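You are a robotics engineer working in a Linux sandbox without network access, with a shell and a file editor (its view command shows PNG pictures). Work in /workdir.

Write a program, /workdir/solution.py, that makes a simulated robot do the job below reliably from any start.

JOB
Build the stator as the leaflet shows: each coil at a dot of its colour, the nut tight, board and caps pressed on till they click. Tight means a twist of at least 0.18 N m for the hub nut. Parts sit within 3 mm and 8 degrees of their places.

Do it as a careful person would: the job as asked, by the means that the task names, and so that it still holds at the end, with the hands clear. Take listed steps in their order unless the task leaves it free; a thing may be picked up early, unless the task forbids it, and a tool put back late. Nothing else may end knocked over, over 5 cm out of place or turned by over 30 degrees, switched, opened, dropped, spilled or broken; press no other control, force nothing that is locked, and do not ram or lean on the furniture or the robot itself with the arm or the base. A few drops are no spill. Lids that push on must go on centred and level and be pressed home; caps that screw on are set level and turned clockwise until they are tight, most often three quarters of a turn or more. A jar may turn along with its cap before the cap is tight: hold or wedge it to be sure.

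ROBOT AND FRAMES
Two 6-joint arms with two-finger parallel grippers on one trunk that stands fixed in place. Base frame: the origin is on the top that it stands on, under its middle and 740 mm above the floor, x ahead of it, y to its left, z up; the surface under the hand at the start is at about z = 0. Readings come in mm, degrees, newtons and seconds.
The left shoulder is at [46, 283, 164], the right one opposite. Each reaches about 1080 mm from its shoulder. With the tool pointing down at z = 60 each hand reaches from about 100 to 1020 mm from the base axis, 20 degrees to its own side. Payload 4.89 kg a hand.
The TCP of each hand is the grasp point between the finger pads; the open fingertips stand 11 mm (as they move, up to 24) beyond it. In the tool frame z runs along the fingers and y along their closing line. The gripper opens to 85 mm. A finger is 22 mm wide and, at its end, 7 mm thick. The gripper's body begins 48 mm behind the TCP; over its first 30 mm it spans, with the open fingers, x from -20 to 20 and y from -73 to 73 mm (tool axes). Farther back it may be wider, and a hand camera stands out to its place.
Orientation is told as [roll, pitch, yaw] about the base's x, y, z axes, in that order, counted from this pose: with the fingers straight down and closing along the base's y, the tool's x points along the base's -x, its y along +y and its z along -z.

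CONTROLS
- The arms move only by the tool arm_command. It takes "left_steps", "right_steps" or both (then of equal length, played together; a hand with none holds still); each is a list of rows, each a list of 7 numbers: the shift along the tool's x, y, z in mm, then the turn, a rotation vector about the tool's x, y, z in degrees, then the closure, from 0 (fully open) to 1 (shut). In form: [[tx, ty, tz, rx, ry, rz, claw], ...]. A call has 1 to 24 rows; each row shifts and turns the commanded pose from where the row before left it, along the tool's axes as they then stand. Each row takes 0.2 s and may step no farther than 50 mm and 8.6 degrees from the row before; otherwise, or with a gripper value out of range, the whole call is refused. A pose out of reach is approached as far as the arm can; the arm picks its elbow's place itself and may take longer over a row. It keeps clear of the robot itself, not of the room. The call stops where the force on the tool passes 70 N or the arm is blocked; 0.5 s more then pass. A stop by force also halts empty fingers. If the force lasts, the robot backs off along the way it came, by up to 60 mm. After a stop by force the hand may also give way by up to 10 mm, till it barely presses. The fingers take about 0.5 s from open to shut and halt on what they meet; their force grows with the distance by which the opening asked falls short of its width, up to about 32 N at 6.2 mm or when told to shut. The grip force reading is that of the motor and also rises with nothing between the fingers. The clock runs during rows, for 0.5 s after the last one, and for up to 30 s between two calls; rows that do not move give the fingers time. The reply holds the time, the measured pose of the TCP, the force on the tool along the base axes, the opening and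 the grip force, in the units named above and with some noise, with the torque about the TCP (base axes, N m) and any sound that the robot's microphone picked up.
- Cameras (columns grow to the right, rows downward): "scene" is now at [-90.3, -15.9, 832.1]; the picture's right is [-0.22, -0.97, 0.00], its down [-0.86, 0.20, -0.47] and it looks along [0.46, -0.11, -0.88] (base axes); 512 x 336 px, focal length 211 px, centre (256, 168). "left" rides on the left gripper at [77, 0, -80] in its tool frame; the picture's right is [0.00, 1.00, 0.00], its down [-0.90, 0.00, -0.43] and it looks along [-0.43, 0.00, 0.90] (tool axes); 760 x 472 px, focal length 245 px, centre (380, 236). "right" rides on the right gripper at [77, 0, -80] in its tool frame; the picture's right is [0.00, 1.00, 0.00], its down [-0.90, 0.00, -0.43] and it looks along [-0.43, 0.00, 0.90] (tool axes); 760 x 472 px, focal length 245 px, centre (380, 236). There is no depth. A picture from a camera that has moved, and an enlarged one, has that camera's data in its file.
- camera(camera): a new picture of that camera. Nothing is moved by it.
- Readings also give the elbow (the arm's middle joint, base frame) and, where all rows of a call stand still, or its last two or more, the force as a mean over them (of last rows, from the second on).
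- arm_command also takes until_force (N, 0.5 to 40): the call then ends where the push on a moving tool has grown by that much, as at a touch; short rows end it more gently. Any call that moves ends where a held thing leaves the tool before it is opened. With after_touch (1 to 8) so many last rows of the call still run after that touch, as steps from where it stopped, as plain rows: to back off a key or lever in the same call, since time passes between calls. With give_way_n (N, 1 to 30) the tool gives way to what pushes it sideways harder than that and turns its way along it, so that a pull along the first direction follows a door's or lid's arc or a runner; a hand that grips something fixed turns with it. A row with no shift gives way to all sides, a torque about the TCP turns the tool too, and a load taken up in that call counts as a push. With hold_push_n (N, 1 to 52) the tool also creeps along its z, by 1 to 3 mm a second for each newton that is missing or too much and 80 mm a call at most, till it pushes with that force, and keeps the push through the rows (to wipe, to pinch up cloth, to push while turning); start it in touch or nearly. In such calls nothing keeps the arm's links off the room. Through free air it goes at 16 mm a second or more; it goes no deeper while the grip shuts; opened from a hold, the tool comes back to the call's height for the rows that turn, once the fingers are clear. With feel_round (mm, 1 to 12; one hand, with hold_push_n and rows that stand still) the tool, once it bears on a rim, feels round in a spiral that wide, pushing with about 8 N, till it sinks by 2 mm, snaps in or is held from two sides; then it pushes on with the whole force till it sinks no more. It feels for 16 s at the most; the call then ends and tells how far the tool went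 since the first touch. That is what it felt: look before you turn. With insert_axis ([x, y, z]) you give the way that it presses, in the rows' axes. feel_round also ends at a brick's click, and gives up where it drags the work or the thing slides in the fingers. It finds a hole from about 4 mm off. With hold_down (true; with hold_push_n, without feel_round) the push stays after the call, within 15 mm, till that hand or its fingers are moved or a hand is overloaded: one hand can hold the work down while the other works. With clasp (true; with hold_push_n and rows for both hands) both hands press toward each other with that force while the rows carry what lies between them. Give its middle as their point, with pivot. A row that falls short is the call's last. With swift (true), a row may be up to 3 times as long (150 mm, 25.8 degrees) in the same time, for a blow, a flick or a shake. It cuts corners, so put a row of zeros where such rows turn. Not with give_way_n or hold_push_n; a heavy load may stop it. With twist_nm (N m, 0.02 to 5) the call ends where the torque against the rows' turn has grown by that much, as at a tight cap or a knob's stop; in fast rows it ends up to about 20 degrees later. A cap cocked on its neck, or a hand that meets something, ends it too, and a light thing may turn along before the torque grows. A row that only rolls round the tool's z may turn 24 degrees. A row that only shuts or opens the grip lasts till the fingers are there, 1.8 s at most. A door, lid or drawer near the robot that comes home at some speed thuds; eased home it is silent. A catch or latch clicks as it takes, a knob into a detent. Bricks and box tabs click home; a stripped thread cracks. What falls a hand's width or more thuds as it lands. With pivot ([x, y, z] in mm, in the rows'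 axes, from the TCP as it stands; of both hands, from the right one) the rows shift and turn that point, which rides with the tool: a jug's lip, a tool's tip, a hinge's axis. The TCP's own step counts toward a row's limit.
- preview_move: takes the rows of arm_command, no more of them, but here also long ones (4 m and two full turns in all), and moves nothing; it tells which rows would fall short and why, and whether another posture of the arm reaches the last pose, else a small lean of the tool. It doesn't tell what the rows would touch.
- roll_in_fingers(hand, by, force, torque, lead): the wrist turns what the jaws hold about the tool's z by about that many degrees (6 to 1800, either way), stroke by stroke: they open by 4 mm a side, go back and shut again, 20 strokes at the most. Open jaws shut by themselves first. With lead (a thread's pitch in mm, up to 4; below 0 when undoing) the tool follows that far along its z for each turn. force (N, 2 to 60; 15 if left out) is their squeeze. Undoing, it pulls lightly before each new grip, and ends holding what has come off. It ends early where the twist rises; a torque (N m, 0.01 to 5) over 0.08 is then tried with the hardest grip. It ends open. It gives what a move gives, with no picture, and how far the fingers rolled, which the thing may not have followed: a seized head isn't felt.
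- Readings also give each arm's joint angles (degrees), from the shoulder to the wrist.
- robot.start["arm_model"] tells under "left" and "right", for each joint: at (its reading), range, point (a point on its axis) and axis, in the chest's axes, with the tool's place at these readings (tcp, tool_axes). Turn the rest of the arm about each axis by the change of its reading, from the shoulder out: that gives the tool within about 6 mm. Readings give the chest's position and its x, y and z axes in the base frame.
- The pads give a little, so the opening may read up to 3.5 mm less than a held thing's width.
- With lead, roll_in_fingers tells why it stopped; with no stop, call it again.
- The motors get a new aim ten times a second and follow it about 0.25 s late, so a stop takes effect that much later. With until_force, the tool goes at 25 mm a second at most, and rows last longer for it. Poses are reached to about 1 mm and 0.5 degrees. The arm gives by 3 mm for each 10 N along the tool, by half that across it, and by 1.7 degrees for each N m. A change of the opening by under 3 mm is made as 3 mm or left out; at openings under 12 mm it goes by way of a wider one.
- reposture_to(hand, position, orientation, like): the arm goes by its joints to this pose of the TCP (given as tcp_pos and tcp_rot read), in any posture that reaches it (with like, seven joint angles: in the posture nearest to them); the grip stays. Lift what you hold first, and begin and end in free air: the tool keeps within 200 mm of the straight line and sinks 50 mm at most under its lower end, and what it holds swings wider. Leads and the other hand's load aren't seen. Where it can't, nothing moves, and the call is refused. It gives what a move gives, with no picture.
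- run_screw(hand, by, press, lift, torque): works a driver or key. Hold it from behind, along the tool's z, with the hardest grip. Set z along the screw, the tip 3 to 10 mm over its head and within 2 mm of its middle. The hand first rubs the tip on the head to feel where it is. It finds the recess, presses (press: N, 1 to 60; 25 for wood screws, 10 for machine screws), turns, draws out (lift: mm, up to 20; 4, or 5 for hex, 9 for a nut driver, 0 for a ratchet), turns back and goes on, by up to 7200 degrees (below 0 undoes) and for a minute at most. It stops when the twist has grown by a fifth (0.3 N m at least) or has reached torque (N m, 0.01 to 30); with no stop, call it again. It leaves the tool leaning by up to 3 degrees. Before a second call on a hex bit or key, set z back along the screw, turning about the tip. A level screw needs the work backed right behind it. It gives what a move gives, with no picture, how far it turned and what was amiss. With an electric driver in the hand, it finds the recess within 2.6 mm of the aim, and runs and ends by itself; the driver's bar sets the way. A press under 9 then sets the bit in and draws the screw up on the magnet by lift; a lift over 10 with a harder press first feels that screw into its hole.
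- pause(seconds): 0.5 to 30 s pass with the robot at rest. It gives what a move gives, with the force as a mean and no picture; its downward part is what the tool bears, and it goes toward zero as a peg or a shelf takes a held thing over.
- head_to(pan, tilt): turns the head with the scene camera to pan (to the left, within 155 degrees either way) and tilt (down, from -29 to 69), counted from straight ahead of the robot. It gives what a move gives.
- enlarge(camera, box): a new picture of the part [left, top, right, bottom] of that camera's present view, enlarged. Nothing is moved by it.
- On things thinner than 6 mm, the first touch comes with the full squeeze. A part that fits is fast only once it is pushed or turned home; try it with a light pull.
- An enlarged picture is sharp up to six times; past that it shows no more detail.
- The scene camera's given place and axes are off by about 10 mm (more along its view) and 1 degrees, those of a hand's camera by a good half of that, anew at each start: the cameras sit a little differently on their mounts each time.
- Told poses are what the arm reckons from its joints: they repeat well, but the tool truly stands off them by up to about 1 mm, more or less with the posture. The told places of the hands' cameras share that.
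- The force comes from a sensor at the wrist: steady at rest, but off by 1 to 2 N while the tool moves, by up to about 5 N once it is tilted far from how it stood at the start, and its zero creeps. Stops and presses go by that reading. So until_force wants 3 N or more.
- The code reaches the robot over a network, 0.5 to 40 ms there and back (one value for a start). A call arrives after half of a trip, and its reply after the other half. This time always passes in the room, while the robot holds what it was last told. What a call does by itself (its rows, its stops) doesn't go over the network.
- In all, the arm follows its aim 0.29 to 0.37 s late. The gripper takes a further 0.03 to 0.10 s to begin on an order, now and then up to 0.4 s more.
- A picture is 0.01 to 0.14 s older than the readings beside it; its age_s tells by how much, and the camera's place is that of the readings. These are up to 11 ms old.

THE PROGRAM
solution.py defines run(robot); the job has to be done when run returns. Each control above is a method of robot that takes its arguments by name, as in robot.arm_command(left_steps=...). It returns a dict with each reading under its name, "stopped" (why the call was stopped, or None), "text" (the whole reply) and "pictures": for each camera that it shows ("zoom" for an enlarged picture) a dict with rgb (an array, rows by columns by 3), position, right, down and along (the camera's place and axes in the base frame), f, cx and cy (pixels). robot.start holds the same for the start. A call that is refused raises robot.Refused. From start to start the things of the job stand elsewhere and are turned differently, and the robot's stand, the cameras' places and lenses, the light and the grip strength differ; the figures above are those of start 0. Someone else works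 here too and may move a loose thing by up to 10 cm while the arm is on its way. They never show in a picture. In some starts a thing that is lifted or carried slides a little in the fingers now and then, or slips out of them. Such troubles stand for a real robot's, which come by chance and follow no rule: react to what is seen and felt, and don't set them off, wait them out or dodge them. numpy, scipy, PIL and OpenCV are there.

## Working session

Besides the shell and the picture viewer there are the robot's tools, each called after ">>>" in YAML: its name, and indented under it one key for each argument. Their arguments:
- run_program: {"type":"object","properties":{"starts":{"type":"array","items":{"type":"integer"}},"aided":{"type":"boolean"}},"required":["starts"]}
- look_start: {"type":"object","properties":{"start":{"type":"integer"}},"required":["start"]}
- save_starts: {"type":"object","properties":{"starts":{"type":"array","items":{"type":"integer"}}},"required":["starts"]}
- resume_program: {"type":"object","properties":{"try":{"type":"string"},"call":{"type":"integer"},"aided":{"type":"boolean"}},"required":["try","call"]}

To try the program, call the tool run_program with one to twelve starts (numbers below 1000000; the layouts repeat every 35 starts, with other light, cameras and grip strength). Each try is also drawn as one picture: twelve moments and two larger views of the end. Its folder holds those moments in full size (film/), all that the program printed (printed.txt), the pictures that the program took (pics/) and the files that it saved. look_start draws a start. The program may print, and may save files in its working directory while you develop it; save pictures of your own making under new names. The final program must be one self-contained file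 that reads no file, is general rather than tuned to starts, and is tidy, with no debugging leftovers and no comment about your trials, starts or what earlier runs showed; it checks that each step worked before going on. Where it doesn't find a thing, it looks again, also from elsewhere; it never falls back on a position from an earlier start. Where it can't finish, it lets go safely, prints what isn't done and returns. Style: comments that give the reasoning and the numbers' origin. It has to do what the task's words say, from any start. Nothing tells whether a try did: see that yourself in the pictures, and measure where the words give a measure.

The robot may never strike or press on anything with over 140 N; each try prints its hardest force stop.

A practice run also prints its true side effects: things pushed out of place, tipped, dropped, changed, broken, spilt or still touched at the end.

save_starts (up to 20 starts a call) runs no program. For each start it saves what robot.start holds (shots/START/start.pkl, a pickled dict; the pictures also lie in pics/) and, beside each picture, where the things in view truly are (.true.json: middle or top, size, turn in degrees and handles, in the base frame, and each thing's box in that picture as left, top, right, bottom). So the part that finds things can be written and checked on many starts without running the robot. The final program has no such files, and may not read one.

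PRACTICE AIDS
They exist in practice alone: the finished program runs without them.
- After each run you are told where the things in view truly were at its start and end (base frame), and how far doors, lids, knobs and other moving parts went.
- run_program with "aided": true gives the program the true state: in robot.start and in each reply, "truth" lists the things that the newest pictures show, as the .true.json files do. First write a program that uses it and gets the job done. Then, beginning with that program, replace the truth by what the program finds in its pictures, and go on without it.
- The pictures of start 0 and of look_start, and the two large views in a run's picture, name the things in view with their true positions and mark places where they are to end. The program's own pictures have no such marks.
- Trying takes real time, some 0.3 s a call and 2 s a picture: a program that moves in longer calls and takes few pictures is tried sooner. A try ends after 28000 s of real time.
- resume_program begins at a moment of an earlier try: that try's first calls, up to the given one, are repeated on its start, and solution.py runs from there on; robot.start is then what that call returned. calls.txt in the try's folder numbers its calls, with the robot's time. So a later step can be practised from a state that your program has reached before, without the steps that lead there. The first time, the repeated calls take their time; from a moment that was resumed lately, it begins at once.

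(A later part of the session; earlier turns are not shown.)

```bash
cd /workdir && ls && wc -l src/*.py && cat build.sh opts.sh x_dev.py && cat src/10_head.py src/15_log.py src/20_shapes.py src/25_kinds.py
```

```text
base.py
build.sh
cal0.py
cal1.py
dev.py
dry.py
e0.npy
ed.py
fitcaps.py
fits.py
fitshape.py
kin.py
lib.py
meas.py
meas2.py
mont.py
opts.sh
pics
q0.npy
runs
shots
solution.py
src
start0
t1.py
t2.py
t3.py
t4.py
t5.py
t6.py
t7.py
t8.py
t9.py
tab.py
v
why.py
x_dev.py
x_mast.py
x_opts.py
x_survey.py
   109 src/10_head.py
     4 src/15_log.py
   172 src/20_shapes.py
   178 src/25_kinds.py
   240 src/30_view.py
   131 src/35_fixtures.py
    80 src/37_parts.py
   130 src/40_body.py
   146 src/50_room.py
   145 src/60_arm.py
   237 src/70_workplace.py
   410 src/80_builder.py
  1982 total
#!/bin/bash
cd /workdir; cat src/*.py > lib.py; if [ -n "$1" ]; then cat lib.py "$@" > solution.py; else cp lib.py solution.py; fi
#!/bin/bash
# opts.sh [run state] [UNTIL] [STOP]
cd /workdir
if [ -n "$1" ] && [ "$1" != - ]; then R="'/workdir/runs/$1/states/$2.pkl'"; python -c "import pickle;print('call',pickle.load(open($R,'rb'))['n'])"; else R=None; fi
echo "KEEP=True;STOP_ON_TROUBLE=${4:-True};RESUME=$R;UNTIL=${3:-99}" > x_opts.py
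./build.sh x_dev.py


# ---- development harness ----
import pickle,time,os
np.set_printoptions(suppress=True,precision=2,linewidth=200)
try: exec(open('/workdir/x_opts.py').read())
except FileNotFoundError: pass
ALLK={k.name:k for g in BY_SIZE for k in g}
class Counted:
    def __init__(s,r,n): s._r=r;s.n=n;s.start=r.start;s.Refused=r.Refused;s.clock=0;s.truth=None
    def __getattr__(s,name):
        f=getattr(s._r,name)
        def g(**k):
            s.n+=1;r=f(**k);s.clock=r.get('clock',s.clock)
            if r.get('truth'): s.truth=r['truth']
            st=r.get('stopped')
            if (st and 'as much as was asked' not in st and 'torque asked' not in st) or (r.get('heard') and 'snap' not in str(r.get('heard'))): _note(f'   [{s.n}] {name} stopped={st} heard={r.get("heard")}')
            if name=='arm_command' and any(w in r['text'] for w in ('short','reach','longer')): _note(f'   [{s.n}] TEXT',r['text'][:300].replace(chr(10),' | '))
            return r
        return g
G={}
import builtins
def _note(*a):
    with open('log.txt','a') as o: builtins.print(*a,file=o)
def print(*a):
    _note('!!',*a);G['np']=G.get('np',0)+1
    if G['np']<8 or str(a[0]).startswith(('Stopped','Not done','The stator')): builtins.print(f'[{G["r"].n}]',*a)
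class Abort(Exception): pass
def _overlay(v,shape,T,size=300):
    im=np.clip(v.rgb[:,:,::-1],0,255).astype(np.uint8).copy()
    ch=visible_edges(v,shape,T);u=v.pixels(apply(T,shape.points[ch]))
    c=v.pixels(apply(T,shape.corners));lo=c.min(0);hi=c.max(0);m=(lo+hi)/2;h=(hi-lo).max()*.62;k=size/2/h
    out=cv2.warpAffine(im,np.array([[k,0,size/2-k*m[0]],[0,k,size/2-k*m[1]]]),(size,size),flags=cv2.INTER_AREA)
    for p in (u-m)*k+size/2: cv2.circle(out,(int(p[0]*16),int(p[1]*16)),10,(255,0,255),-1,cv2.LINE_AA,4)
    return out
def log(*a,picture=None,fatal=False):
    r=G['r'];f=lambda x:f'{x:.2f}' if isinstance(x,float) else str(x)
    _note(f'[{r.n} {r.clock:.0f}s {time.time()-G["t"]:.0f}r]',*map(f,a))
    if picture:
        os.makedirs('fits',exist_ok=True);o=_overlay(*picture);t=f'{r.n} {a[0]} {a[1]} {a[2] if a[0]=="look" else ""}'
        cv2.putText(o,t,(4,14),0,.45,(0,0,0),3);cv2.putText(o,t,(4,14),0,.45,(255,255,255),1);cv2.imwrite(f'fits/{r.n:04d}_{a[0]}.png',o)
        v=picture[0];pickle.dump(dict(rgb=v.rgb.astype(np.float16),told=v.told,camera=v.camera,focal=v.focal,centre=v.centre,level=v.bench_level,unmasked=v.unmasked,pose=picture[2],what=a[:2],
            arms=[(x.pose,x.opening,x.hold and (x.hold.kind.name,x.hold.kind.grips.index(x.hold.grip),x.hold.pose)) for x in G['b'].arms],state=_state(G['b'],False)),open(f'fits/{r.n:04d}_{a[0]}.pkl','wb')) if globals().get('KEEP') else None
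    if fatal and globals().get('STOP_ON_TROUBLE'): raise Abort()
def _state(b,full=True):
    d=dict(n=G['r'].n,hub=b.hub,leaflet=b.leaflet,trays=b.trays,spots=b.spots,loose=[(p.kind.name,p.pose) for p in b.loose],seated=[(SEATS.index(s),p.pose) for s,p in b.seated.items()])
    if full: d.update(ground=cv2.imencode('.png',b.ground.astype(np.uint16))[1],arms=[{k:v for k,v in a.__dict__.items() if k not in('robot','hold')} for a in b.arms])
    return d
def _restore(b,d):
    b.hub,b.leaflet,b.trays,b.spots=d['hub'],d['leaflet'],d['trays'],d['spots']
    b.ground=cv2.imdecode(d['ground'],-1).astype(np.int16);b.fixtures=[(MAST_FOOT,np.eye(4)),(HUB,b.hub),(LEAFLET,b.leaflet)]
    b.loose=[Part(ALLK[n],T) for n,T in d['loose']];b.seated={SEATS[i]:Part(SEATS[i].kind,T) for i,T in d['seated']}
_Builder=Builder;_run=run
class Builder(_Builder):
    def __init__(s,robot):
        G['b']=s
        if G['d']:
            Arm.__init__=lambda a,robot,name:a.__dict__.update(G['d']['arms'][name=='right'],robot=robot,hold=None)
        super().__init__(robot)
        if G['d']:
            _restore(s,G['d'])
            for a in s.arms:
                if np.linalg.norm(a.pose[:3,3]-robot.start[a.name+'_tcp_pos'])>3: print('replay diverged');raise Abort()
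    def set_up(s):
        if not G['d']: super().set_up()
    def survey(s):
        if not G['d'] or G.get('begun'): super().survey()
    def fill(s,seat):
        G['begun']=True
        if seat in s.seated or SEATS.index(seat) in globals().get('SKIP',()): return
        i=SEATS.index(seat);os.makedirs('states',exist_ok=True);pickle.dump(_state(s),open(f'states/{i}.pkl','wb'))
        if i>=globals().get('UNTIL',99): raise Abort()
        log('=== seat',i,seat.name);super().fill(seat)
def run(robot):
    G['d']=pickle.load(open(RESUME,'rb')) if globals().get('RESUME') else None
    G['t']=time.time();G['r']=Counted(robot,G['d']['n'] if G['d'] else 0)
    try: _run(G['r'])
    except Abort: print('aborted')
    log('end')
    if globals().get('HIDE'): robot.head_to(pan=0,tilt=-29)
"""Builds the segmented stator of the leaflet.

Order of work, as on the leaflet: four yellow, four green and four blue coils, the terminal plate,
the spacer, the nut, the hall board and the three caps.

Every part goes through the same loop: find it, look at it again from just above, grip it, see how
it sits in the fingers, line it up with its seat in the same picture, push it home by feel, let go
and check it by eye. A part that lies on its side, or that no hand can take with the grip it needs
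for assembly, is first stood upright on a free spot of the bench.

Units are mm, degrees, newtons and seconds. Poses are 4 x 4 matrices, in the base frame unless
said otherwise. The sizes of the parts were triangulated from close pictures of them.
"""
import copy
import functools
import itertools
from dataclasses import dataclass, replace

import cv2
import numpy as np
from scipy import ndimage
from scipy.optimize import least_squares
from scipy.sparse import csgraph
from scipy.spatial import ConvexHull
from scipy.spatial.transform import Rotation

X, Y, Z = np.eye(3)


class Trouble(Exception):
    """A step did not work. The message says what was seen or felt."""


class Lost(Trouble):
    """A part is not where it was thought to be; place tells where to look for it."""

    def __init__(self, message, place):
        super().__init__(message)
        self.place = place


class Doubt(Lost):
    """What was taken for a part may be none, or may lie otherwise."""

    def __init__(self, message, part):
        super().__init__(message, part.pose[:3, 3])
        self.part = part


# ---------------------------------------------------------------------------------------------
# Poses
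# ---------------------------------------------------------------------------------------------

def make_pose(axes, place=(0, 0, 0)):
    pose = np.eye(4)
    pose[:3, :3] = axes
    pose[:3, 3] = place
    return pose


def shift(place):
    return make_pose(np.eye(3), place)


def turn(vector):
    """The turn by a rotation vector in degrees."""
    return make_pose(Rotation.from_rotvec(vector, degrees=True).as_matrix())


def nudge(six):
    """A shift (first three numbers) and a turn (last three) as one pose."""
    return shift(six[:3]) @ turn(six[3:])


def inverse(pose):
    return make_pose(pose[:3, :3].T, -pose[:3, :3].T @ pose[:3, 3])


def apply(pose, points):
    return np.asarray(points, float) @ pose[:3, :3].T + pose[:3, 3]


def difference(start, end):
    """The six numbers that nudge start onto end, in start's own axes."""
    step = inverse(start) @ end
    return np.r_[step[:3, 3], Rotation.from_matrix(step[:3, :3]).as_rotvec(degrees=True)]


def apart(start, end):
    """The distance and the angle between two poses."""
    six = difference(start, end)
    return np.linalg.norm(six[:3]), np.linalg.norm(six[3:])


def unit(vectors):
    return vectors / (np.linalg.norm(vectors, axis=-1, keepdims=True) + 1e-12)


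def polar(radius, angle, z=0.0):
    return np.array([radius * np.cos(np.radians(angle)), radius * np.sin(np.radians(angle)), z])


def heading(vector):
    return np.degrees(np.arctan2(vector[1], vector[0]))


DOWN = make_pose(np.diag([-1.0, 1.0, -1.0]))    # the tool at roll = pitch = yaw = 0


def log(*a, **k):
    pass


# ---------------------------------------------------------------------------------------------
# Shapes: each thing is a few convex pieces of one colour each
# ---------------------------------------------------------------------------------------------

def box(x, y, z, bevel=0.0):
    """The corners of a box, given by its ranges; bevel breaks its edges."""
    low, high = np.transpose([x, y, z]).astype(float)
    insets = (1 - np.eye(3)) * bevel
    return np.array([corner for inset in insets
                     for corner in itertools.product(*zip(low + inset, high - inset))])


def lathe(profile, at=(0, 0), sides=24):
    """The corners of a round body about an upright axis; profile lists (radius, height)."""
    return np.array([polar(radius, angle, z) + [*at, 0] for radius, z in profile
                     for angle in np.arange(sides) * 360 / sides])


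def spot(radius, z, at=(0, 0)):
    """A round mark or hole, drawn as a film on a level face."""
    return lathe([(radius, z - 0.05), (radius, z + 0.05)], at)


def upright_prism(outline, z):
    """A prism whose outline lists (x, y) for one side and is mirrored to the other."""
    return np.array([(x, side * y, h) for x, y in outline for side in (1, -1) for h in z])


class Shape:
    """Convex pieces, with points along their edges for matching against pictures."""

    def __init__(self, pieces):
        self.colours = [colour for colour, _ in pieces]
        self.pieces = [corners for _, corners in pieces]
        self.corners = np.vstack(self.pieces)
        self.planes = []
        samples = []
        for number, corners in enumerate(self.pieces):
            hull = ConvexHull(corners)
            self.planes.append(np.unique(hull.equations.round(5), axis=0))
            for face, neighbours in enumerate(hull.neighbors):
                for opposite, other in enumerate(neighbours):
                    normals = hull.equations[[face, other], :3]
                    a, b = corners[np.delete(hull.simplices[face], opposite)]
                    length = np.linalg.norm(b - a)
                    if other < face or normals[0] @ normals[1] > 0.9999 or length < 0.3:
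                        continue
                    count = int(np.ceil(length / 1.5))
                    samples += [(*(a + (b - a) * (k + 0.5) / count), *unit(b - a),
                                 *normals.ravel(), number) for k in range(count)]
        samples = np.array(samples)
        self.points, self.tangents = samples[:, 0:3], samples[:, 3:6]
        self.normals = samples[:, 6:12].reshape(-1, 2, 3)
        self.radius = np.linalg.norm(self.corners, axis=1).max()

    def cast(self, pose, origin, targets):
        """For the rays from origin to targets: the first piece hit (-1 for none), and how far
        along the ray (1 is at the target)."""
        back = inverse(pose)
        origin = apply(back, origin)
        rays = (apply(back, targets) - origin).astype(np.float32)
        first, depth = np.full(len(rays), -1), np.full(len(rays), np.inf)
        near = np.flatnonzero(origin @ origin - (unit(rays) @ origin) ** 2 < self.radius ** 2)
        for number, planes in enumerate(self.planes if len(near) else []):
            slope = planes[:, :3].astype(np.float32) @ rays[near].T + np.float32(1e-9)
            reach = -(planes[:, :3] @ origin + planes[:, 3]).astype(np.float32)[:, None] / slope
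            enter = np.where(slope < 0, reach, 0).max(0)
            hit = (enter < np.where(slope > 0, reach, np.inf).min(0)) & (enter < depth[near])
            first[near[hit]], depth[near[hit]] = number, enter[hit]
        return first, depth


def fingertip(opening):
    """How far the fingertips stand beyond the TCP, found by touching the bench."""
    return float(np.interp(opening, [0, 22, 40, 60, 85], [24.4, 24.3, 22.8, 19.2, 11.0]))


def finger_boxes(opening):
    """The ranges of pad, backing and knuckle of the finger on the tool's +y side."""
    tip, face = fingertip(opening), opening / 2
    return [((-11, 11), (face, face + 7), (tip - 42, tip)),
            ((-10, 10), (face + 7, face + 13.5), (tip - 42, tip - 8)),
            ((-17, 17), (face, face + 27), (tip - 75, tip - 42))]


def finger_shape(opening):
    """The fingers as they hide things from the hand's own camera, a little oversize."""
    return Shape([("hand", box(np.add(x, [-1, 1]), np.add(y, [0, 1]), np.add(z, [-20, 0.7]))
                   * [1, side, 1]) for x, y, z in finger_boxes(opening) for side in (1, -1)])


def winding(x_ends, proud):
    """A stretch of a coil's winding: a rounded rectangle that grows toward the shoe."""
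    corners = []
    for x in x_ends:
        radius, end = (np.interp(x, [-6.9, 11], sizes) + proud for sizes in ([7.2, 9.3], [21.6, 22.7]))
        for angle, y, z in itertools.product(range(0, 91, 15), (1, -1), (1, -1)):
            across, up, _ = polar(radius, angle) + [4.1, end - radius, 0]
            corners.append((x, y * across, z * up))
    return np.array(corners)


def coil_shape(colour):
    """x runs from the dovetail to the pole shoe, z along the dovetail."""
    shoe = [(13.1, 18.1)] + [(17.6 - y * y / 158, y) for y in np.linspace(0, 18.1, 5)]
    return Shape([(colour, box((-9.0, -6.9), (-12.3, 12.3), (-23.9, 23.9), 0.5)),
                  (colour, box((11.0, 13.1), (-14.9, 14.9), (-23.9, 23.9), 0.5)),
                  ("copper", winding((-6.9, 11.0), 0.0)),
                  (colour, winding((-1.0, 5.1), 0.2)),
                  ("iron", upright_prism([(-18, 6.5), (-9, 3.5)], (-12, 12))),
                  ("iron", upright_prism(shoe, (-12, 12)))])


DOTS = ["yellow", "yellow", "green", "green", "blue", "blue"] * 2     # from the key, anticlockwise
DOT_PLACES = np.array([polar(36.5, 30 * number, 73) for number in range(12)])
KEY_PLACE = np.array([9.0, 0, 87])
DOT_RING = Shape([(colour, spot(4.7, 73, at[:2])) for colour, at in zip(DOTS, DOT_PLACES)])

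# The hub on its fixture. x runs toward the key; the origin is on the bench.
HUB = Shape([("blue", box((-90, 90), (-90, 90), (0, 13))),
             ("dark", lathe([(77, 13), (77, 36)])),
             ("pale", lathe([(50, 49), (50, 73)])),
             ("steel", lathe([(7.4, 73), (7.4, 112)], sides=12))]
            + [("steel", lathe([(7, 13), (7, 19)], (x, y), 6)) for x in (-79, 79) for y in (-79, 79)])

TRAY_FLOOR = 4
TRAY = Shape([("tray", box((-115, 115), (-80, 80), (0, TRAY_FLOOR)))]
             + [("tray", box((-115, 115), (66, 80), (0, 18)) * [1, side, 1]) for side in (1, -1)]
             + [("tray", box((101, 115), (-80, 80), (0, 18)) * [side, 1, 1]) for side in (1, -1)])

# The leaflet leans back along x from its lower edge, where the origin is. It is drawn as a stair,
# 6 mm oversize. The bench's back rail runs a little behind its stand.
LEAFLET_HALF, LEAFLET_TOP, RAIL = 210, np.array([149.0, 0, 265]), 235
LEAFLET = Shape([("paper", box((LEAFLET_TOP[0] * step / 30 - 6, 200), (-216, 216),
                               (0, LEAFLET_TOP[2] * (step + 1) / 30))) for step in range(30)])

# The foot of the camera mast, in the base frame.
MAST_FOOT = Shape([("mast", lathe([(56, 0), (56, 45)])), ("mast", box((-125, 62), (-23, 23), (0, 113)))])

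STUDS = {"yellow": polar(36, -55), "green": polar(36, 0), "blue": polar(36, 55)}    # on the plate
PINS = np.array([(-31.0, 20, 0), (-31.0, -20, 0)])

# x runs toward the keyway; the origin is in the middle of the underside.
PLATE = Shape([("dark", lathe([(50, 0), (50, 2.8)], sides=48)), ("dark", lathe([(14, 2.8), (14, 13.9)])),
               ("hole", spot(8.1, 13.9)), ("pale", spot(1.2, 14, (12.4, 0)))]
              + [(colour, spot(9, 3, at[:2])) for colour, at in STUDS.items()]
              + [("stud", lathe([(2.4, 3), (2.4, 11.9), (1.8, 12.6)], at[:2], 12)) for at in STUDS.values()]
              + [("pale", lathe([(2.1, 2.8), (2.1, 7.5), (1.4, 8.2)], at[:2], 12)) for at in PINS])

SPACER = Shape([("brass", lathe([(10.8, -6), (11.5, -5.3), (11.5, 5.3), (10.8, 6)]))]
               + [(colour, spot(radius, side * z)) for side in (1, -1)
                  for colour, radius, z in (("brass", 10.8, 6), ("hole", 9, 6.05))])

# Two of its flats face along y.
NUT = Shape([("pale", lathe([(12.7, -4.7), (12.7, 4.7)], sides=6)),
             ("pale", lathe([(10.1, -5.5), (11, -4.7), (11, 4.7), (10.1, 5.5)]))]
            + [(colour, spot(radius, side * z)) for side in (1, -1)
               for colour, radius, z in (("pale", 10.1, 5.5), ("hole", 8.1, 5.55))])

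# The sensors are on the -x side; the origin is on the underside, between the holes.
BOARD = Shape([("green", box((-10, 10), (-27, 27), (0, 1.55))),
               ("pale", box((-4, 8), (-10, 10), (1.55, 14.6), 0.9)),
               ("dark", box((-1.5, 5.5), (-8, 8), (14.55, 14.7)))]
              + [("hole", spot(2.5, 1.55, (0, y))) for y in PINS[:, 1]]
              + [("dark", box((-8.7, -6.8), (y - 1.9, y + 1.9), (1.55, 6.4))) for y in (-12, 0, 12)])


def cap_shape(colour):
    """The closed, chamfered end is up."""
    return Shape([(colour, lathe([(6.5, -10.5), (6.5, 9.05), (5.1, 10.5)])), ("hole", spot(2.9, -10.5))])


# ---------------------------------------------------------------------------------------------
# The kinds of parts: how they look, lie, are gripped and go in
# ---------------------------------------------------------------------------------------------

def spins(step, extent=360):
    return [turn(Z * angle) for angle in range(0, extent, step)]


SQUARE = np.array(list(itertools.product((-1, 1), (-1, 1), [0])))
FACE = np.array(list(itertools.product(np.linspace(-1, 1, 9), [0], np.linspace(-1, 1, 9))))


@dataclass(eq=False)
class Grip:
    """A way to pinch a part. The frame's origin lies between the two faces, its y runs across
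    them, and its z is up when the part is put down again."""
    frame: np.ndarray
    width: float
    face: tuple                         # half the size of a face, along the frame's x and z
    bite: float                         # how far below the origin the fingertips may go
    assembles: bool = True              # whether the part can be put in its seat with this grip

    @property
    def gape(self):
        return self.width + 13          # wide enough to go round a part that is 6 mm off

    @property
    def release(self):
        return self.width + 8           # the gripper ignores much smaller changes

    @property
    def rights(self):
        """Whether the part stands upright once it is put down."""
        return abs(self.frame[2, 2]) > 0.9

    def tool(self, lean, aside, up, floor):
        """The tool's pose in the part's frame when it leans so far about the closing line and
        takes the part so far off centre, and the share of the faces that the pads then cover. The
        fingertips keep above a floor, given by its upward direction and level in the part's frame."""
        axes = self.frame @ turn(Y * lean) @ DOWN
        limits = [(up, floor), (self.frame[:3, 2], self.frame[:3, 2] @ self.frame[:3, 3] - self.bite)]
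        tips = apply(axes, SQUARE * [11, self.gape / 2 + 7, 0] + aside * X)
        depth = min(((tips @ way).min() - level) / -(axes[:3, 2] @ way) for way, level in limits)
        face = apply(inverse(axes) @ self.frame, FACE * [self.face[0], 0, self.face[1]])
        cover = np.mean((np.abs(face[:, 0] - aside) < 11) & (face[:, 2] < depth))
        return axes @ shift([aside, 0, depth - fingertip(self.width)]), cover


def grips(symmetries, frame, *sizes, **more):
    """The same grip under each of a part's symmetries, and with the hand either way round."""
    return [Grip(symmetry @ frame @ flip, *sizes, **more) for symmetry in symmetries for flip in spins(180)]


@dataclass(eq=False)
class Kind:
    name: str
    shape: Shape
    marks: dict             # the colours that tell it, each with the least area (mm2) ever in sight
    downs: list             # the directions that may point down when it rests, the upright one first
    grips: list
    likenesses: list        # turns after which it looks and fits the same

    def gap(self, pose, other):
        """The distance and the angle between two poses of the part, its symmetries left aside."""
        return min((apart(pose @ likeness, other) for likeness in self.likenesses), key=lambda gap: gap[1])

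    def standing(self, axes):
        """Its pose with these axes on a floor at the origin."""
        return make_pose(axes[:3, :3], -Z * (self.shape.corners @ axes[2, :3]).min())

    def rests(self):
        """For each way to rest, its different poses on a floor at the origin, 10 degrees apart."""
        ways = []
        for down in unit(np.array(self.downs, float)):
            axis = np.cross(down, -Z)
            angle = np.degrees(np.arctan2(np.linalg.norm(axis), -down[2]))
            rest = self.standing(turn(unit(axis + 1e-9 * Y) * angle))
            poses = [rest]
            for spin in spins(10)[1:]:
                if self.gap(spin @ rest, rest)[1] < 8:
                    break
                poses.append(spin @ rest)
            ways.append(poses)
        return ways


AS_IS = [np.eye(4)]
ENDS = [np.eye(4), turn(X * 180)]       # either end up
COLOURS = ["yellow", "green", "blue"]


def either_end(turns):
    return [spin @ end for spin in turns for end in ENDS]


def by_the_ends(length, face, bite):
    """Grips along the axis of a round part that lies on its side."""
    return grips(spins(90), turn(X * 90), length, (face, face), bite, assembles=False)


# A coil is taken by the end of its two flanges. The fingertips stay 2.5 mm above the dovetail,
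# whose end is level with the top of the hub once the coil is home. One that has fallen over is
# taken by the edges of the shoe, by its two ends, or between shoe and dovetail.
COIL_GRIPS = (grips(ENDS, shift([2.05, 0, 19]) @ turn(Z * 90), 22.1, (11, 4.5), 4.5)
              + grips(ENDS, shift(X * 14), 36.2, (1, 12), 12, assembles=False)
              + grips([shift(X * 2) @ turn(Z * angle) for angle in (15.7, 164.3, 90, -90)], turn(X * 90),
                      47.8, (10, 10), 10, assembles=False)
              + grips(ENDS, turn(X * 90) @ turn(Z * 90), 35.6, (10, 5), 5, assembles=False))
COILS = {colour: Kind(f"{colour} coil", coil_shape(colour), {colour: 60, "copper": 60},
                      [-Z, (-0.27, 0.96, 0), X, -X, (-0.8, 0, -0.6)], COIL_GRIPS, ENDS)
         for colour in COLOURS}

# On its stud a cap is held by its upper half, so that the fingers stay above the coils. One that
# stands on its head is first laid on its side.
CAP_GRIPS = (grips(spins(15, 180), shift(Z * 5), 13, (0, 4), 4.5)
             + grips(spins(15, 180), np.eye(4), 13, (0, 9), 9, assembles=False)
             + grips(spins(30), turn(Y * 90), 13, (9, 0), 5, assembles=False) + by_the_ends(21, 4, 5))
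CAPS = {colour: Kind(f"{colour} cap", cap_shape(colour), {colour: 60}, [-Z, X, Z], CAP_GRIPS, spins(15))
        for colour in COLOURS}

TERMINAL_PLATE = Kind("terminal plate", PLATE, {"dark": 3000, "yellow": 60, "green": 40, "blue": 60}, [-Z],
                      grips(spins(15, 180), shift(Z * 9.5), 28, (0, 4), 4.5), AS_IS)
BRASS_SPACER = Kind("spacer", SPACER, {"brass": 50}, [-Z, X],
                    grips(either_end(spins(15, 180)), np.eye(4), 23, (0, 5), 4) + by_the_ends(12, 9, 9),
                    either_end(spins(15)))
HUB_NUT = Kind("nut", NUT, {"pale": 70}, [-Z, Y],
               grips(either_end(spins(60, 180)), np.eye(4), 22, (6, 4.5), 3.5) + by_the_ends(11, 9, 9),
               either_end(spins(60)))

# The board is taken by its connector, above the sensors; by its ends only to turn it over.
BOARD_GRIPS = (grips(AS_IS, shift([2, 0, 11]), 20, (5, 3), 3.5)
               + grips(AS_IS, shift([2, 0, 11]) @ turn(Z * 90), 12, (9, 3), 3, assembles=False)
               + grips(AS_IS, turn(Y * 90), 54, (1, 10), 8, assembles=False))
HALL_BOARD = Kind("hall board", BOARD, {"pale": 50, "dark": 30}, [-Z, (0.99, 0, 0.16), (-0.92, 0, 0.39), Z],
                  BOARD_GRIPS, AS_IS)

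BY_SIZE = [[TERMINAL_PLATE], list(COILS.values()), [HALL_BOARD, HUB_NUT, BRASS_SPACER, *CAPS.values()]]


@dataclass(eq=False)
class Part:
    kind: Kind
    pose: np.ndarray

    @property
    def thing(self):
        return self.kind.shape, self.pose


@dataclass(eq=False)
class Hold:
    """A part in the fingers; pose is in the tool's frame."""
    kind: Kind
    grip: Grip
    pose: np.ndarray


@dataclass(eq=False)
class Seat:
    """Where a part is to end, on the hub or on the plate."""
    name: str
    kind: Kind
    place: np.ndarray
    on_plate: bool = False
    catch: float = 0.0                  # how far above its seat it is stopped by its snap or thread


SEATS = [Seat(f"{colour} coil at dot {number + 1}", COILS[colour], turn(Z * 30 * number) @ shift([62, 0, 61]))
         for colour in COLOURS for number in range(12) if DOTS[number] == colour]
SEATS += [Seat("terminal plate", TERMINAL_PLATE, shift(Z * 73)),
          Seat("spacer", BRASS_SPACER, shift(Z * 20), on_plate=True),
          Seat("nut", HUB_NUT, shift(Z * 31.5), on_plate=True, catch=12),
          Seat("hall board", HALL_BOARD, shift([-31, 0, 3]), on_plate=True, catch=2)]
SEATS += [Seat(f"{colour} cap", CAPS[colour], shift(STUDS[colour] + Z * 13.5), on_plate=True, catch=4)
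          for colour in reversed(COLOURS)]
```

```bash
cd /workdir && cat src/30_view.py src/35_fixtures.py src/37_parts.py
```

```text
# ---------------------------------------------------------------------------------------------
# Pictures
# ---------------------------------------------------------------------------------------------

# Colours are told apart by log(green / red) and log(green / blue), which shade does not change.
BENCH_TINT = np.array([0.47, 0.25])     # the bench mat, averaged over many lights and cameras


def tints(rgb):
    logs = np.log(rgb + 6.0)            # the 6 keeps grain in black areas from looking coloured
    return logs[..., 1] - logs[..., 0], logs[..., 1] - logs[..., 2]


def bench_pixels(rgb):
    over_red, over_blue = tints(rgb)
    return ((over_red > 0.25) & (over_red < 0.75) & (over_blue > 0.1) & (over_blue < 0.45)
            & (rgb[..., 1] > 60))


def white_balance(rgb):
    """The channel gains that give the bench, seen in a wide picture, its usual colour."""
    rgb = cv2.blur(rgb.astype(np.float32), (3, 3))
    mat = bench_pixels(rgb)
    if mat.mean() < 0.03:
        return np.ones(3, np.float32)
    red, blue = np.exp([np.median(tint[mat]) for tint in tints(rgb)] - BENCH_TINT)
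    return np.array([red, 1, blue], np.float32)


def colour_maps(rgb, bench_level):
    """For each colour, how surely (0 to 1) each pixel has it."""
    def above(values, limit, width=0.1):
        return np.clip((values - limit) / width + 0.5, 0, 1)

    a, b = tints(rgb)
    light = rgb[..., 1] / bench_level
    grey = 1 - above(np.hypot(a - 0.03, 1.3 * b), 0.25)
    yellowish = above(b, -2.5 * a, 0.2)
    green = above(b, 0.4, 0.08) * above(a, 0.22)
    # Metals shine: their highlights are nearly white, and brass mirrors the bench as dark green.
    return {"yellow": above(b, 0.55) * yellowish * (1 - above(a, 0.22)),
            "brass": np.maximum(above(b, 0.28) * above(a, -0.6) * (1 - above(a, 0.22)), green),
            "copper": above(b, 0.08 - 0.3 * a) * (1 - yellowish) * (1 - above(a, -0.12)),
            "green": green,
            "blue": (1 - above(b, -0.28)) * above(a, 0.05),
            "pale": grey * above(light, 0.7, 0.2),
            "dark": grey * (1 - above(light, 0.7, 0.2)),
            "bench": (above(a, 0.18) * (1 - above(a, 0.75)) * above(b, 0.08)
                      * (1 - above(b, 0.42, 0.08)))}


def told_camera(picture):
    """The camera's pose as told: x to the picture's right, y down it, z along the view."""
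    axes = np.column_stack([picture["right"], picture["down"], picture["along"]])
    return make_pose(Rotation.from_matrix(axes).as_matrix(), picture["position"])


class View:
    """A picture and the camera that took it, which is off its told pose by error. blockers lists
    the things, as (shape, pose), that may hide what is sought."""

    def __init__(self, picture, gains, error=np.eye(4), blockers=()):
        raw = picture["rgb"].astype(np.float32)
        self.rgb = cv2.GaussianBlur(raw, (0, 0), 0.7) * gains
        self.told = told_camera(picture)
        self.camera = self.told @ error
        self.blockers = list(blockers)
        self.unmasked = np.ones(np.floor_divide(raw.shape[:2], 4) + 1, bool)    # in blocks of 4 px
        self.focal = picture["f"]
        self.centre = np.array([picture["cx"], picture["cy"]]) - 0.5    # pixel 0 spans 0 to 1
        # Each picture has its own exposure; the bench is the measure of light and dark.
        mat = bench_pixels(self.rgb)
        self.bench_level = np.median(self.rgb[mat, 1]) if mat.mean() > 0.05 else 150.0

    @property
    def eye(self):
        return self.camera[:3, 3]

    def pixels(self, points):
        local = apply(inverse(self.camera), points)
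        return self.centre + self.focal * local[..., :2] / np.maximum(local[..., 2:], 1e-3)

    def on_level(self, pixels, z):
        """Where the rays through these pixels meet the level plane at height z."""
        flat = (np.asarray(pixels, float) - self.centre) / self.focal
        rays = np.concatenate([flat, np.ones_like(flat[..., :1])], -1) @ self.camera[:3, :3].T
        return self.eye + rays * (z - self.eye[2]) / rays[..., 2:]

    def shows(self, points):
        """Whether each point is in the picture and not behind a thing known to be in the way."""
        flat = points.reshape(-1, 3)
        pixels = self.pixels(flat)
        seen = ((pixels > 1) & (pixels < np.subtract(self.rgb.shape[1::-1], 2))).all(1)
        seen[seen] = self.unmasked[tuple((pixels[seen, ::-1] // 4).astype(int).T)]
        short = flat + 3 * unit(self.eye - flat)        # what a point lies on does not hide it
        for shape, pose in self.blockers:
            seen[seen] = shape.cast(pose, self.eye, short[seen])[1] > 1
        return seen.reshape(points.shape[:-1])

    def behind(self, things):
        """The same picture with more things in the way."""
        view = copy.copy(self)
        view.blockers = self.blockers + list(things)
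        return view

    def without(self, things=(), capsules=()):
        """The same picture with all left out that shows these things or (ends, radius) capsules."""
        blocks = np.indices(self.unmasked.shape)[::-1].reshape(2, -1).T
        ends = self.on_level(blocks * 4 + 2, 0)
        rays = np.stack([ends * 0 + self.eye, ends], 1)
        hit = np.zeros(len(ends), bool)
        for shape, pose in things:
            hit |= shape.cast(pose, self.eye, ends)[0] >= 0
        for axis, radius in capsules:
            hit |= segment_gaps(rays, axis) < radius
        view = copy.copy(self)
        view.unmasked = self.unmasked & ~ndimage.binary_dilation(hit.reshape(self.unmasked.shape))
        return view

    def colours_at(self, pixels):
        return cv2.remap(self.rgb, pixels.astype(np.float32), None, cv2.INTER_LINEAR,
                         borderMode=cv2.BORDER_REPLICATE)

    def flatten(self, frame, half, cell):
        """The picture redrawn on the x-y plane of a frame, out to half from its origin: the
        cells' places, their colour maps, and which of them the picture shows."""
        steps = np.arange(-int(half / cell), int(half / cell) + 1) * cell
        places = apply(frame, np.stack(np.meshgrid(steps, steps, [0], indexing="ij"), -1)[:, :, 0])
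        seen = self.shows(places)
        maps = colour_maps(self.colours_at(self.pixels(places)), self.bench_level)
        return places, {name: (sure * seen).astype(np.float32) for name, sure in maps.items()}, seen


def match_colours(view, shape, colours, guesses, reach, frame=None):
    """Slides each guessed pose over the x-y plane of a frame (level if none is given), by up to
    reach, to where the shape's colours best cover those of the picture. Gives (overlap, pose),
    the best first; the overlap is the shared area over the joint area, from 0 to 1."""
    middle = np.mean([apply(guess, shape.corners).mean(0) for guess in guesses], axis=0)
    frame = shift(middle) @ make_pose(np.eye(3) if frame is None else frame[:3, :3])
    cell = max(0.6, shape.radius / 35)
    halo = 2 * int(4 / cell) + 1                        # no such colour is expected 4 mm around
    inner = int((1.15 * shape.radius + 6) / cell)
    slide = int(np.ceil(reach / cell))
    places, maps, seen = view.flatten(frame, (inner + slide + 0.5) * cell, cell)
    window = places[slide:-slide, slide:-slide]
    seen = seen.astype(np.float32)
    coloured = np.minimum(sum(maps[colour] for colour in colours), 1)

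    def cover(image, mask):
        return cv2.matchTemplate(image, mask.astype(np.float32), cv2.TM_CCORR)

    found = []
    for guess in guesses:
        piece = shape.cast(guess, view.eye, window.reshape(-1, 3))[0].reshape(window.shape[:2])
        drawn = np.array(shape.colours + [""])[piece]
        expected = np.isin(drawn, colours)
        around = cv2.dilate((piece >= 0).astype(np.uint8), np.ones((halo, halo), np.uint8))
        shared = sum(cover(maps[colour], drawn == colour) for colour in colours)
        # What is hidden counts a little, so that a sliver at the picture's edge cannot win.
        joint = (cover(0.9 * seen + 0.1, expected) + cover(coloured, (around > 0) & (drawn != "hole"))
                 - shared)
        overlap = shared / (joint + 1)
        best = np.unravel_index(overlap.argmax(), overlap.shape)
        offset = frame[:3, :2] @ (np.array(best) - slide) * cell
        found.append((float(overlap[best]), shift(offset) @ guess))
    return sorted(found, key=lambda entry: -entry[0])


def visible_edges(view, shape, pose):
    """Which of the shape's edge points are outlines or sharp creases that the picture shows."""
    sight = apply(inverse(pose), view.eye) - shape.points
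    facing = np.einsum("nkj,nj->nk", shape.normals, sight) > 0
    sharp = (shape.normals[:, 0] * shape.normals[:, 1]).sum(1) < 0.5
    chosen = np.flatnonzero((facing[:, 0] != facing[:, 1]) | (facing.all(1) & sharp))
    points = apply(pose, shape.points[chosen])
    hidden = (1 - shape.cast(pose, view.eye, points)[1]) * np.linalg.norm(sight[chosen], axis=1)
    return chosen[(hidden < 0.25) & view.shows(points)]


def nearest_edges(view, shape, pose, chosen, reach):
    """Looks across each edge point, up to reach mm to either side, for the picture's edge.
    Gives the pixel found, the direction across, the pixels per mm and whether there was one."""
    points = apply(pose, shape.points[chosen])
    pixels = view.pixels(points)
    along = unit(view.pixels(points + 0.1 * shape.tangents[chosen] @ pose[:3, :3].T) - pixels)
    across = along[:, ::-1] * [1, -1]
    scale = np.median(view.focal / apply(inverse(view.camera), points)[:, 2])
    span = max(reach * scale, 2.0)
    steps = np.arange(-np.ceil(span) - 2, np.ceil(span) + 2.1, 0.5)
    lines = pixels[:, None] + steps[:, None] * across[:, None]
    # The root evens out light and shade; three lines side by side even out the grain.
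    profile = np.sqrt(sum(view.colours_at(lines + k * along[:, None]) for k in (-1.5, 0, 1.5)) / 3)
    slope = np.linalg.norm(profile[:, 4:] - profile[:, :-4], axis=2)
    left, here, right = slope[:, :-2], slope[:, 1:-1], slope[:, 2:]
    steps = steps[3:-3]
    merit = np.where((here >= left) & (here > right), here, 0) * np.exp(-(steps / span) ** 2)
    rows, best = np.arange(len(points)), merit.argmax(1)
    left, here, right = left[rows, best], here[rows, best], right[rows, best]
    offset = steps[best] + 0.25 * (right - left) / np.maximum(2 * here - left - right, 1e-6)
    found = (merit[rows, best] > 0) & (here > 0.45)     # grain alone stays under this
    return pixels + offset[:, None] * across, across, scale, found


def fit_edges(views, shape, pose, slack, axes=np.eye(4), widest=1.6):
    """Refines a pose till the shape's edges lie on those of the pictures, which are sought up to
    widest mm away. slack tells how far the pose may be off along and about the given axes (mm and
    degrees). Gives the pose and the share of the shape's edges that the pictures confirm."""
    centre = make_pose(axes[:3, :3], pose[:3, 3])
    local = inverse(centre) @ pose
    six, share = np.zeros(6), 0.0
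    for reach in np.r_[np.geomspace(widest, 0.45, 6), 0.45]:
        now = centre @ nudge(six) @ local
        slopes, misses, fits = [], [], []
        for view in views:
            chosen = visible_edges(view, shape, now)
            if len(chosen) < 12:
                continue
            edge, across, scale, found = nearest_edges(view, shape, now, chosen, reach)

            def miss(change):
                points = apply(centre @ nudge(six + change) @ local, shape.points[chosen])
                return ((view.pixels(points) - edge) * across).sum(1) / scale

            base = miss(np.zeros(6))
            slopes.append(np.array([(miss(step) - base) / 0.01 for step in np.eye(6) * 0.01]).T[found])
            misses.append(base[found])
            fits.append(found & (np.abs(base) < max(0.25, 1.0 / scale)))
        if not fits:
            return pose, 0.0
        slopes, misses, share = np.vstack(slopes), np.concatenate(misses), np.concatenate(fits).mean()
        change, stiff = np.zeros(6), np.diag(1 / np.square(slack))
        for _ in range(4):
            # Neighbouring points share their errors, so each counts as good to 0.5 mm only.
            weight = 1 / 0.5 ** 2 / (1 + ((misses + slopes @ change) / (0.35 * reach)) ** 2) ** 2
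            change = -np.linalg.solve(slopes.T * weight @ slopes + stiff,
                                      slopes.T * weight @ misses + stiff @ six)
        six += change
    return centre @ nudge(six) @ local, float(share)


# ---------------------------------------------------------------------------------------------
# Finding the hub, the leaflet and the trays
# ---------------------------------------------------------------------------------------------

def guess_hub(view, around, reach):
    """The likeliest place of the hub in a wide picture, by its pale top, black disc and blue foot."""
    pose = shift([*around[:2], 0])
    for span in (reach, 40):            # the second round has the perspective right
        guesses = [shift(pose[:3, 3]) @ turn(Z * angle) for angle in (0, 22, 45, 67)]
        pose = match_colours(view, HUB, ["blue", "dark", "pale"], guesses, span)[0][1]
    return pose


def find_dots(view, guess, reach, angles):
    """The pose of the hub by its ring of dots, which leaves half a turn open; None if it is not
    there."""
    def best(guesses):
        return match_colours(view, DOT_RING, ["yellow", "green", "blue"], guesses, reach)[0]

    pose = best([guess @ turn(Z * angle) for angle in angles])[1]
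    # Till the camera is calibrated, the ring may seem up to 20 mm nearer or farther than it is.
    sight = unit(view.eye - apply(pose, 73 * Z))
    overlap, pose = max((best([shift(sight * step) @ pose]) for step in range(-24, 25, 8)),
                        key=lambda found: found[0])
    pose, share = fit_edges([view], DOT_RING, pose, [6, 6, 12, 3, 3, 3], widest=2.5)
    return pose if overlap > 0.25 and share > 0.6 else None


def calibrate(views, rings):
    """Finds how a hand's camera is off its told pose, from pictures taken while the hand turned
    over the hub, and the poses that the ring of dots seemed to have. Gives that error, the true
    pose of the hub and the mean miss in mm."""
    seen = [view.pixels(apply(ring, DOT_PLACES)) for view, ring in zip(views, rings)]
    level = shift([*rings[0][:2, 3], 0]) @ turn(Z * heading(rings[0][:3, 0]))
    # The camera is off by about 6 mm and 0.6 degrees; the fixture stands flat on the bench.
    slack = np.array([6, 6, 6, 0.6, 0.6, 0.6, 20, 20, 0.1, 0.1, 0.1, 5])

    def misses(unknowns):
        dots, rows = apply(level @ nudge(unknowns[6:]), DOT_PLACES), []
        for view, pixels in zip(views, seen):
            local = apply(inverse(view.told @ nudge(unknowns[:6])), dots)
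            rows.append(local[:, :2] - (pixels - view.centre) / view.focal * local[:, 2:])
        return np.ravel(rows)

    best = least_squares(lambda unknowns: np.r_[misses(unknowns) / 0.3, unknowns / slack],
                         np.zeros(12)).x
    hub = level @ nudge(best[6:])
    middle = apply(hub, DOT_PLACES).mean(0)
    return (nudge(best[:6]), shift([*middle[:2], 0]) @ turn(Z * heading(hub[:3, 0])),
            np.abs(misses(best)).mean())


def face_key(views, hub):
    """Turns the hub's pose by half a turn if the black key is on the other side of the shaft."""
    def lightness(pose):
        key = apply(pose, [KEY_PLACE])
        return np.median([view.colours_at(view.pixels(key)[None]).mean() / view.bench_level
                          for view in views if HUB.cast(pose, view.eye, key)[1][0] > 1] or [1.0])

    return min((hub, hub @ turn(Z * 180)), key=lightness)


def paper_and_bench(view):
    """Three images: 1 on the leaflet's paper, on the bench, and wherever the robot is not in the way."""
    maps = colour_maps(view.rgb, view.bench_level)
    rows, columns = np.indices(view.rgb.shape[:2])
    seen = view.without(view.blockers).unmasked[rows // 4, columns // 4].astype(np.float32)
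    return seen * cv2.morphologyEx(maps["pale"], cv2.MORPH_CLOSE, np.ones((5, 5))), seen * maps["bench"], seen


def find_leaflet(views, hub):
    """The leaflet's pose and a score up to 1: paper just inside its edges, bench just before it
    and beside it. It stands 150 to 350 mm behind the hub, whose key points to the bench's front."""
    def probes(inset):
        across = np.linspace(-1, 1, 13)[:, None] * (LEAFLET_HALF - inset) * Y
        up = np.linspace(0.1, 0.8, 8)[:, None] * LEAFLET_TOP
        paper = [across + unit(LEAFLET_TOP) * inset]
        paper += [up + side * (LEAFLET_HALF - inset) * Y for side in (1, -1)]
        beside = [up[:3] * X + side * (LEAFLET_HALF + inset) * Y for side in (1, -1)]
        return np.vstack(paper), np.vstack([across - inset * X] + beside)

    def scores(trials, inset):
        angles = np.radians(trials[:, 2:])
        total = np.zeros(len(trials))
        for kind, points in enumerate(probes(inset)):
            ahead, aside = points[:, 0] + trials[:, :1], points[:, 1] + trials[:, 1:2]
            world = np.stack([ahead * np.cos(angles) - aside * np.sin(angles),
                              ahead * np.sin(angles) + aside * np.cos(angles),
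                              points[:, 2] + 0 * ahead], -1) + hub[:3, 3]
            sums, counts = 0.0, 0.5
            for view, image in zip(views, images):
                pixels = view.pixels(world).astype(np.float32)
                sums += cv2.remap(image[kind], pixels, None, cv2.INTER_NEAREST)
                counts += cv2.remap(image[2], pixels, None, cv2.INTER_NEAREST)
            total += (sums / counts).mean(1) / 2
        return total

    images = [paper_and_bench(view) for view in views]
    trials = np.array(list(itertools.product(range(150, 351, 15), range(-160, 161, 20), range(140, 221, 4))))
    trials = trials + [0, 0, heading(hub[:3, 0])]
    best = trials[scores(trials, 16).argmax()]
    for inset, steps in ((8, (4, 5, 1.0)), (4, (1.5, 2, 0.4))):
        trials = best + np.array(list(itertools.product(range(-5, 6), repeat=3))) * steps
        best = trials[scores(trials, inset).argmax()]
    pose = shift(hub[:3, 3]) @ turn(Z * best[2]) @ shift([*best[:2], 0])
    return pose, scores(best[None], 8)[0]


def chart_bench(views, middle):
    """Places 4 mm apart, at half a tray's height, and for each 1 where the pictures show bench,
    -1 where they show something else and 0 where none shows it."""
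    total = count = 0
    for view in views:
        places, maps, seen = view.flatten(shift([*middle[:2], 9]), 800, 4)
        total, count = total + 2 * maps["bench"] - seen, count + seen
    return places, (total / np.maximum(count, 1)).astype(np.float32)


def find_trays(places, chart):
    """The poses of all tray-sized rectangles that are not bench and have bench around them."""
    offsets = places[:81, :81] - places[40, 40]
    scores = []
    for spin in spins(2, 180):
        beyond = (np.abs(apply(inverse(spin), offsets)[..., :2]) - TRAY.corners.max(0)[:2]).max(-1)
        stencil = np.sign(beyond) * (np.abs(beyond) < 20)
        scores.append(cv2.filter2D(chart, -1, stencil / np.abs(stencil).sum(), borderType=cv2.BORDER_CONSTANT))
    best, angles = np.max(scores, axis=0), 2 * np.argmax(scores, axis=0)
    peaks = (best > 0.5) & (best == cv2.dilate(best, disc(35)))
    return [shift([*place[:2], 0]) @ turn(Z * angle) for place, angle in zip(places[peaks], angles[peaks])]


# ---------------------------------------------------------------------------------------------
# Finding loose parts
# ---------------------------------------------------------------------------------------------

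def likely_places(places, maps, kind):
    """Where a flattened picture has a lone patch of the kind's colours and size."""
    cell = places[1, 0, 0] - places[0, 0, 0]
    size = kind.shape.radius / cell
    window = (2 * int(size) + 1,) * 2
    enough = np.all([cv2.boxFilter(maps[colour], -1, window, normalize=False) * cell ** 2 > least
                     for colour, least in kind.marks.items()], axis=0)
    coloured = np.minimum(sum(maps[colour] for colour in kind.marks), 1)
    patch = (cv2.GaussianBlur(coloured, (0, 0), 0.5 * size)
             - 1.5 * cv2.GaussianBlur(coloured, (0, 0), 1.5 * size))
    return places[enough & (patch > 0.03) & (patch == cv2.dilate(patch, np.ones(window, np.uint8)))]


def recognise(view, kind, place, floor, ways, reach):
    """The best fit of a part that rests, in one of the given ways, on a floor of that height and
    is seen within reach of a place. Gives a score from 0 to 1 and the pose."""
    guesses = []
    for poses in ways:
        height = apply(poses[0], kind.shape.corners)[:, 2].max()
        under = view.on_level(view.pixels(place), floor + height / 2) * [1, 1, 0] + floor * Z
        guesses += [shift(under) @ pose for pose in poses]
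    found = match_colours(view, kind.shape, list(kind.marks), guesses, reach)
    fits, tried = [(0.0, found[0][1])], []
    for overlap, pose in found:
        if overlap < max(0.7 * found[0][0], 0.2) or len(tried) == 4:
            break
        if all(kind.gap(pose, other)[1] > 40 for other in tried):
            tried.append(pose)
            pose, share = fit_edges([view], kind.shape, pose, [2, 2, 0.3, 0.3, 0.3, 6])
            fits.append((overlap * share, pose))
    return max(fits, key=lambda fit: fit[0])


def spot_parts(view, kinds, floor_at, any_way):
    """(rank of size, score, part) for all in a picture that looks like one of the kinds. Larger
    kinds go first, as their details look like small parts. Unless any_way, only caps are
    expected to lie on their side."""
    sightings = []
    for rank, group in enumerate(BY_SIZE):
        places, maps, _ = view.flatten(shift(view.on_level(view.centre, 0)), 400, 2)
        for kind in (kind for kind in group if kind in kinds):
            ways = kind.rests if any_way or kind in CAPS.values() else kind.rests[:1]
            for place in likely_places(places, maps, kind):
                floor = floor_at(view.on_level(view.pixels(place), kind.shape.radius / 2))
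                score, pose = recognise(view, kind, place, floor, ways, 0.35 * kind.shape.radius + 3)
                score *= view.shows(apply(pose, kind.shape.points)).mean()
                if score > 0.15:
                    sightings.append((rank, score, Part(kind, pose)))
        view = view.without([part.thing for _, score, part in sightings if score > 0.25])
    return sightings


def best_sightings(sightings, wanted):
    """The likeliest parts, at most as many of each kind as wanted lists, no two in one place."""
    parts, wanted = [], list(wanted)
    for _, _, part in sorted(sightings, key=lambda sighting: (sighting[0], -sighting[1])):
        if part.kind in wanted and all(apart(part.pose, other.pose)[0]
                                       > 0.6 * (part.kind.shape.radius + other.kind.shape.radius)
                                       for other in parts):
            parts.append(part)
            wanted.remove(part.kind)
    return parts


def see_hold(view, hold, tool):
    """How a part now sits in the fingers, and the share of its edges that confirm this. The pads
    fix it sideways; but it may have slid toward the fingertips and swung about the closing line."""
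    pivot = shift(apply(hold.pose, hold.grip.frame[:3, 3]))
    fits = []
    for slide, swing in itertools.product((0, -3, 3, 6, 9), (0, -8, 8, -16, 16, -26, 26)):
        guess = tool @ shift(Z * slide) @ pivot @ turn(Y * swing) @ inverse(pivot) @ hold.pose
        pose, share = fit_edges([view], hold.kind.shape, guess, [0.4, 0.3, 2, 0.4, 4, 1], axes=tool)
        fits.append((share - abs(slide) / 150 - abs(swing) / 400, share, inverse(tool) @ pose))
    return max(fits, key=lambda fit: fit[0])[:0:-1]
```

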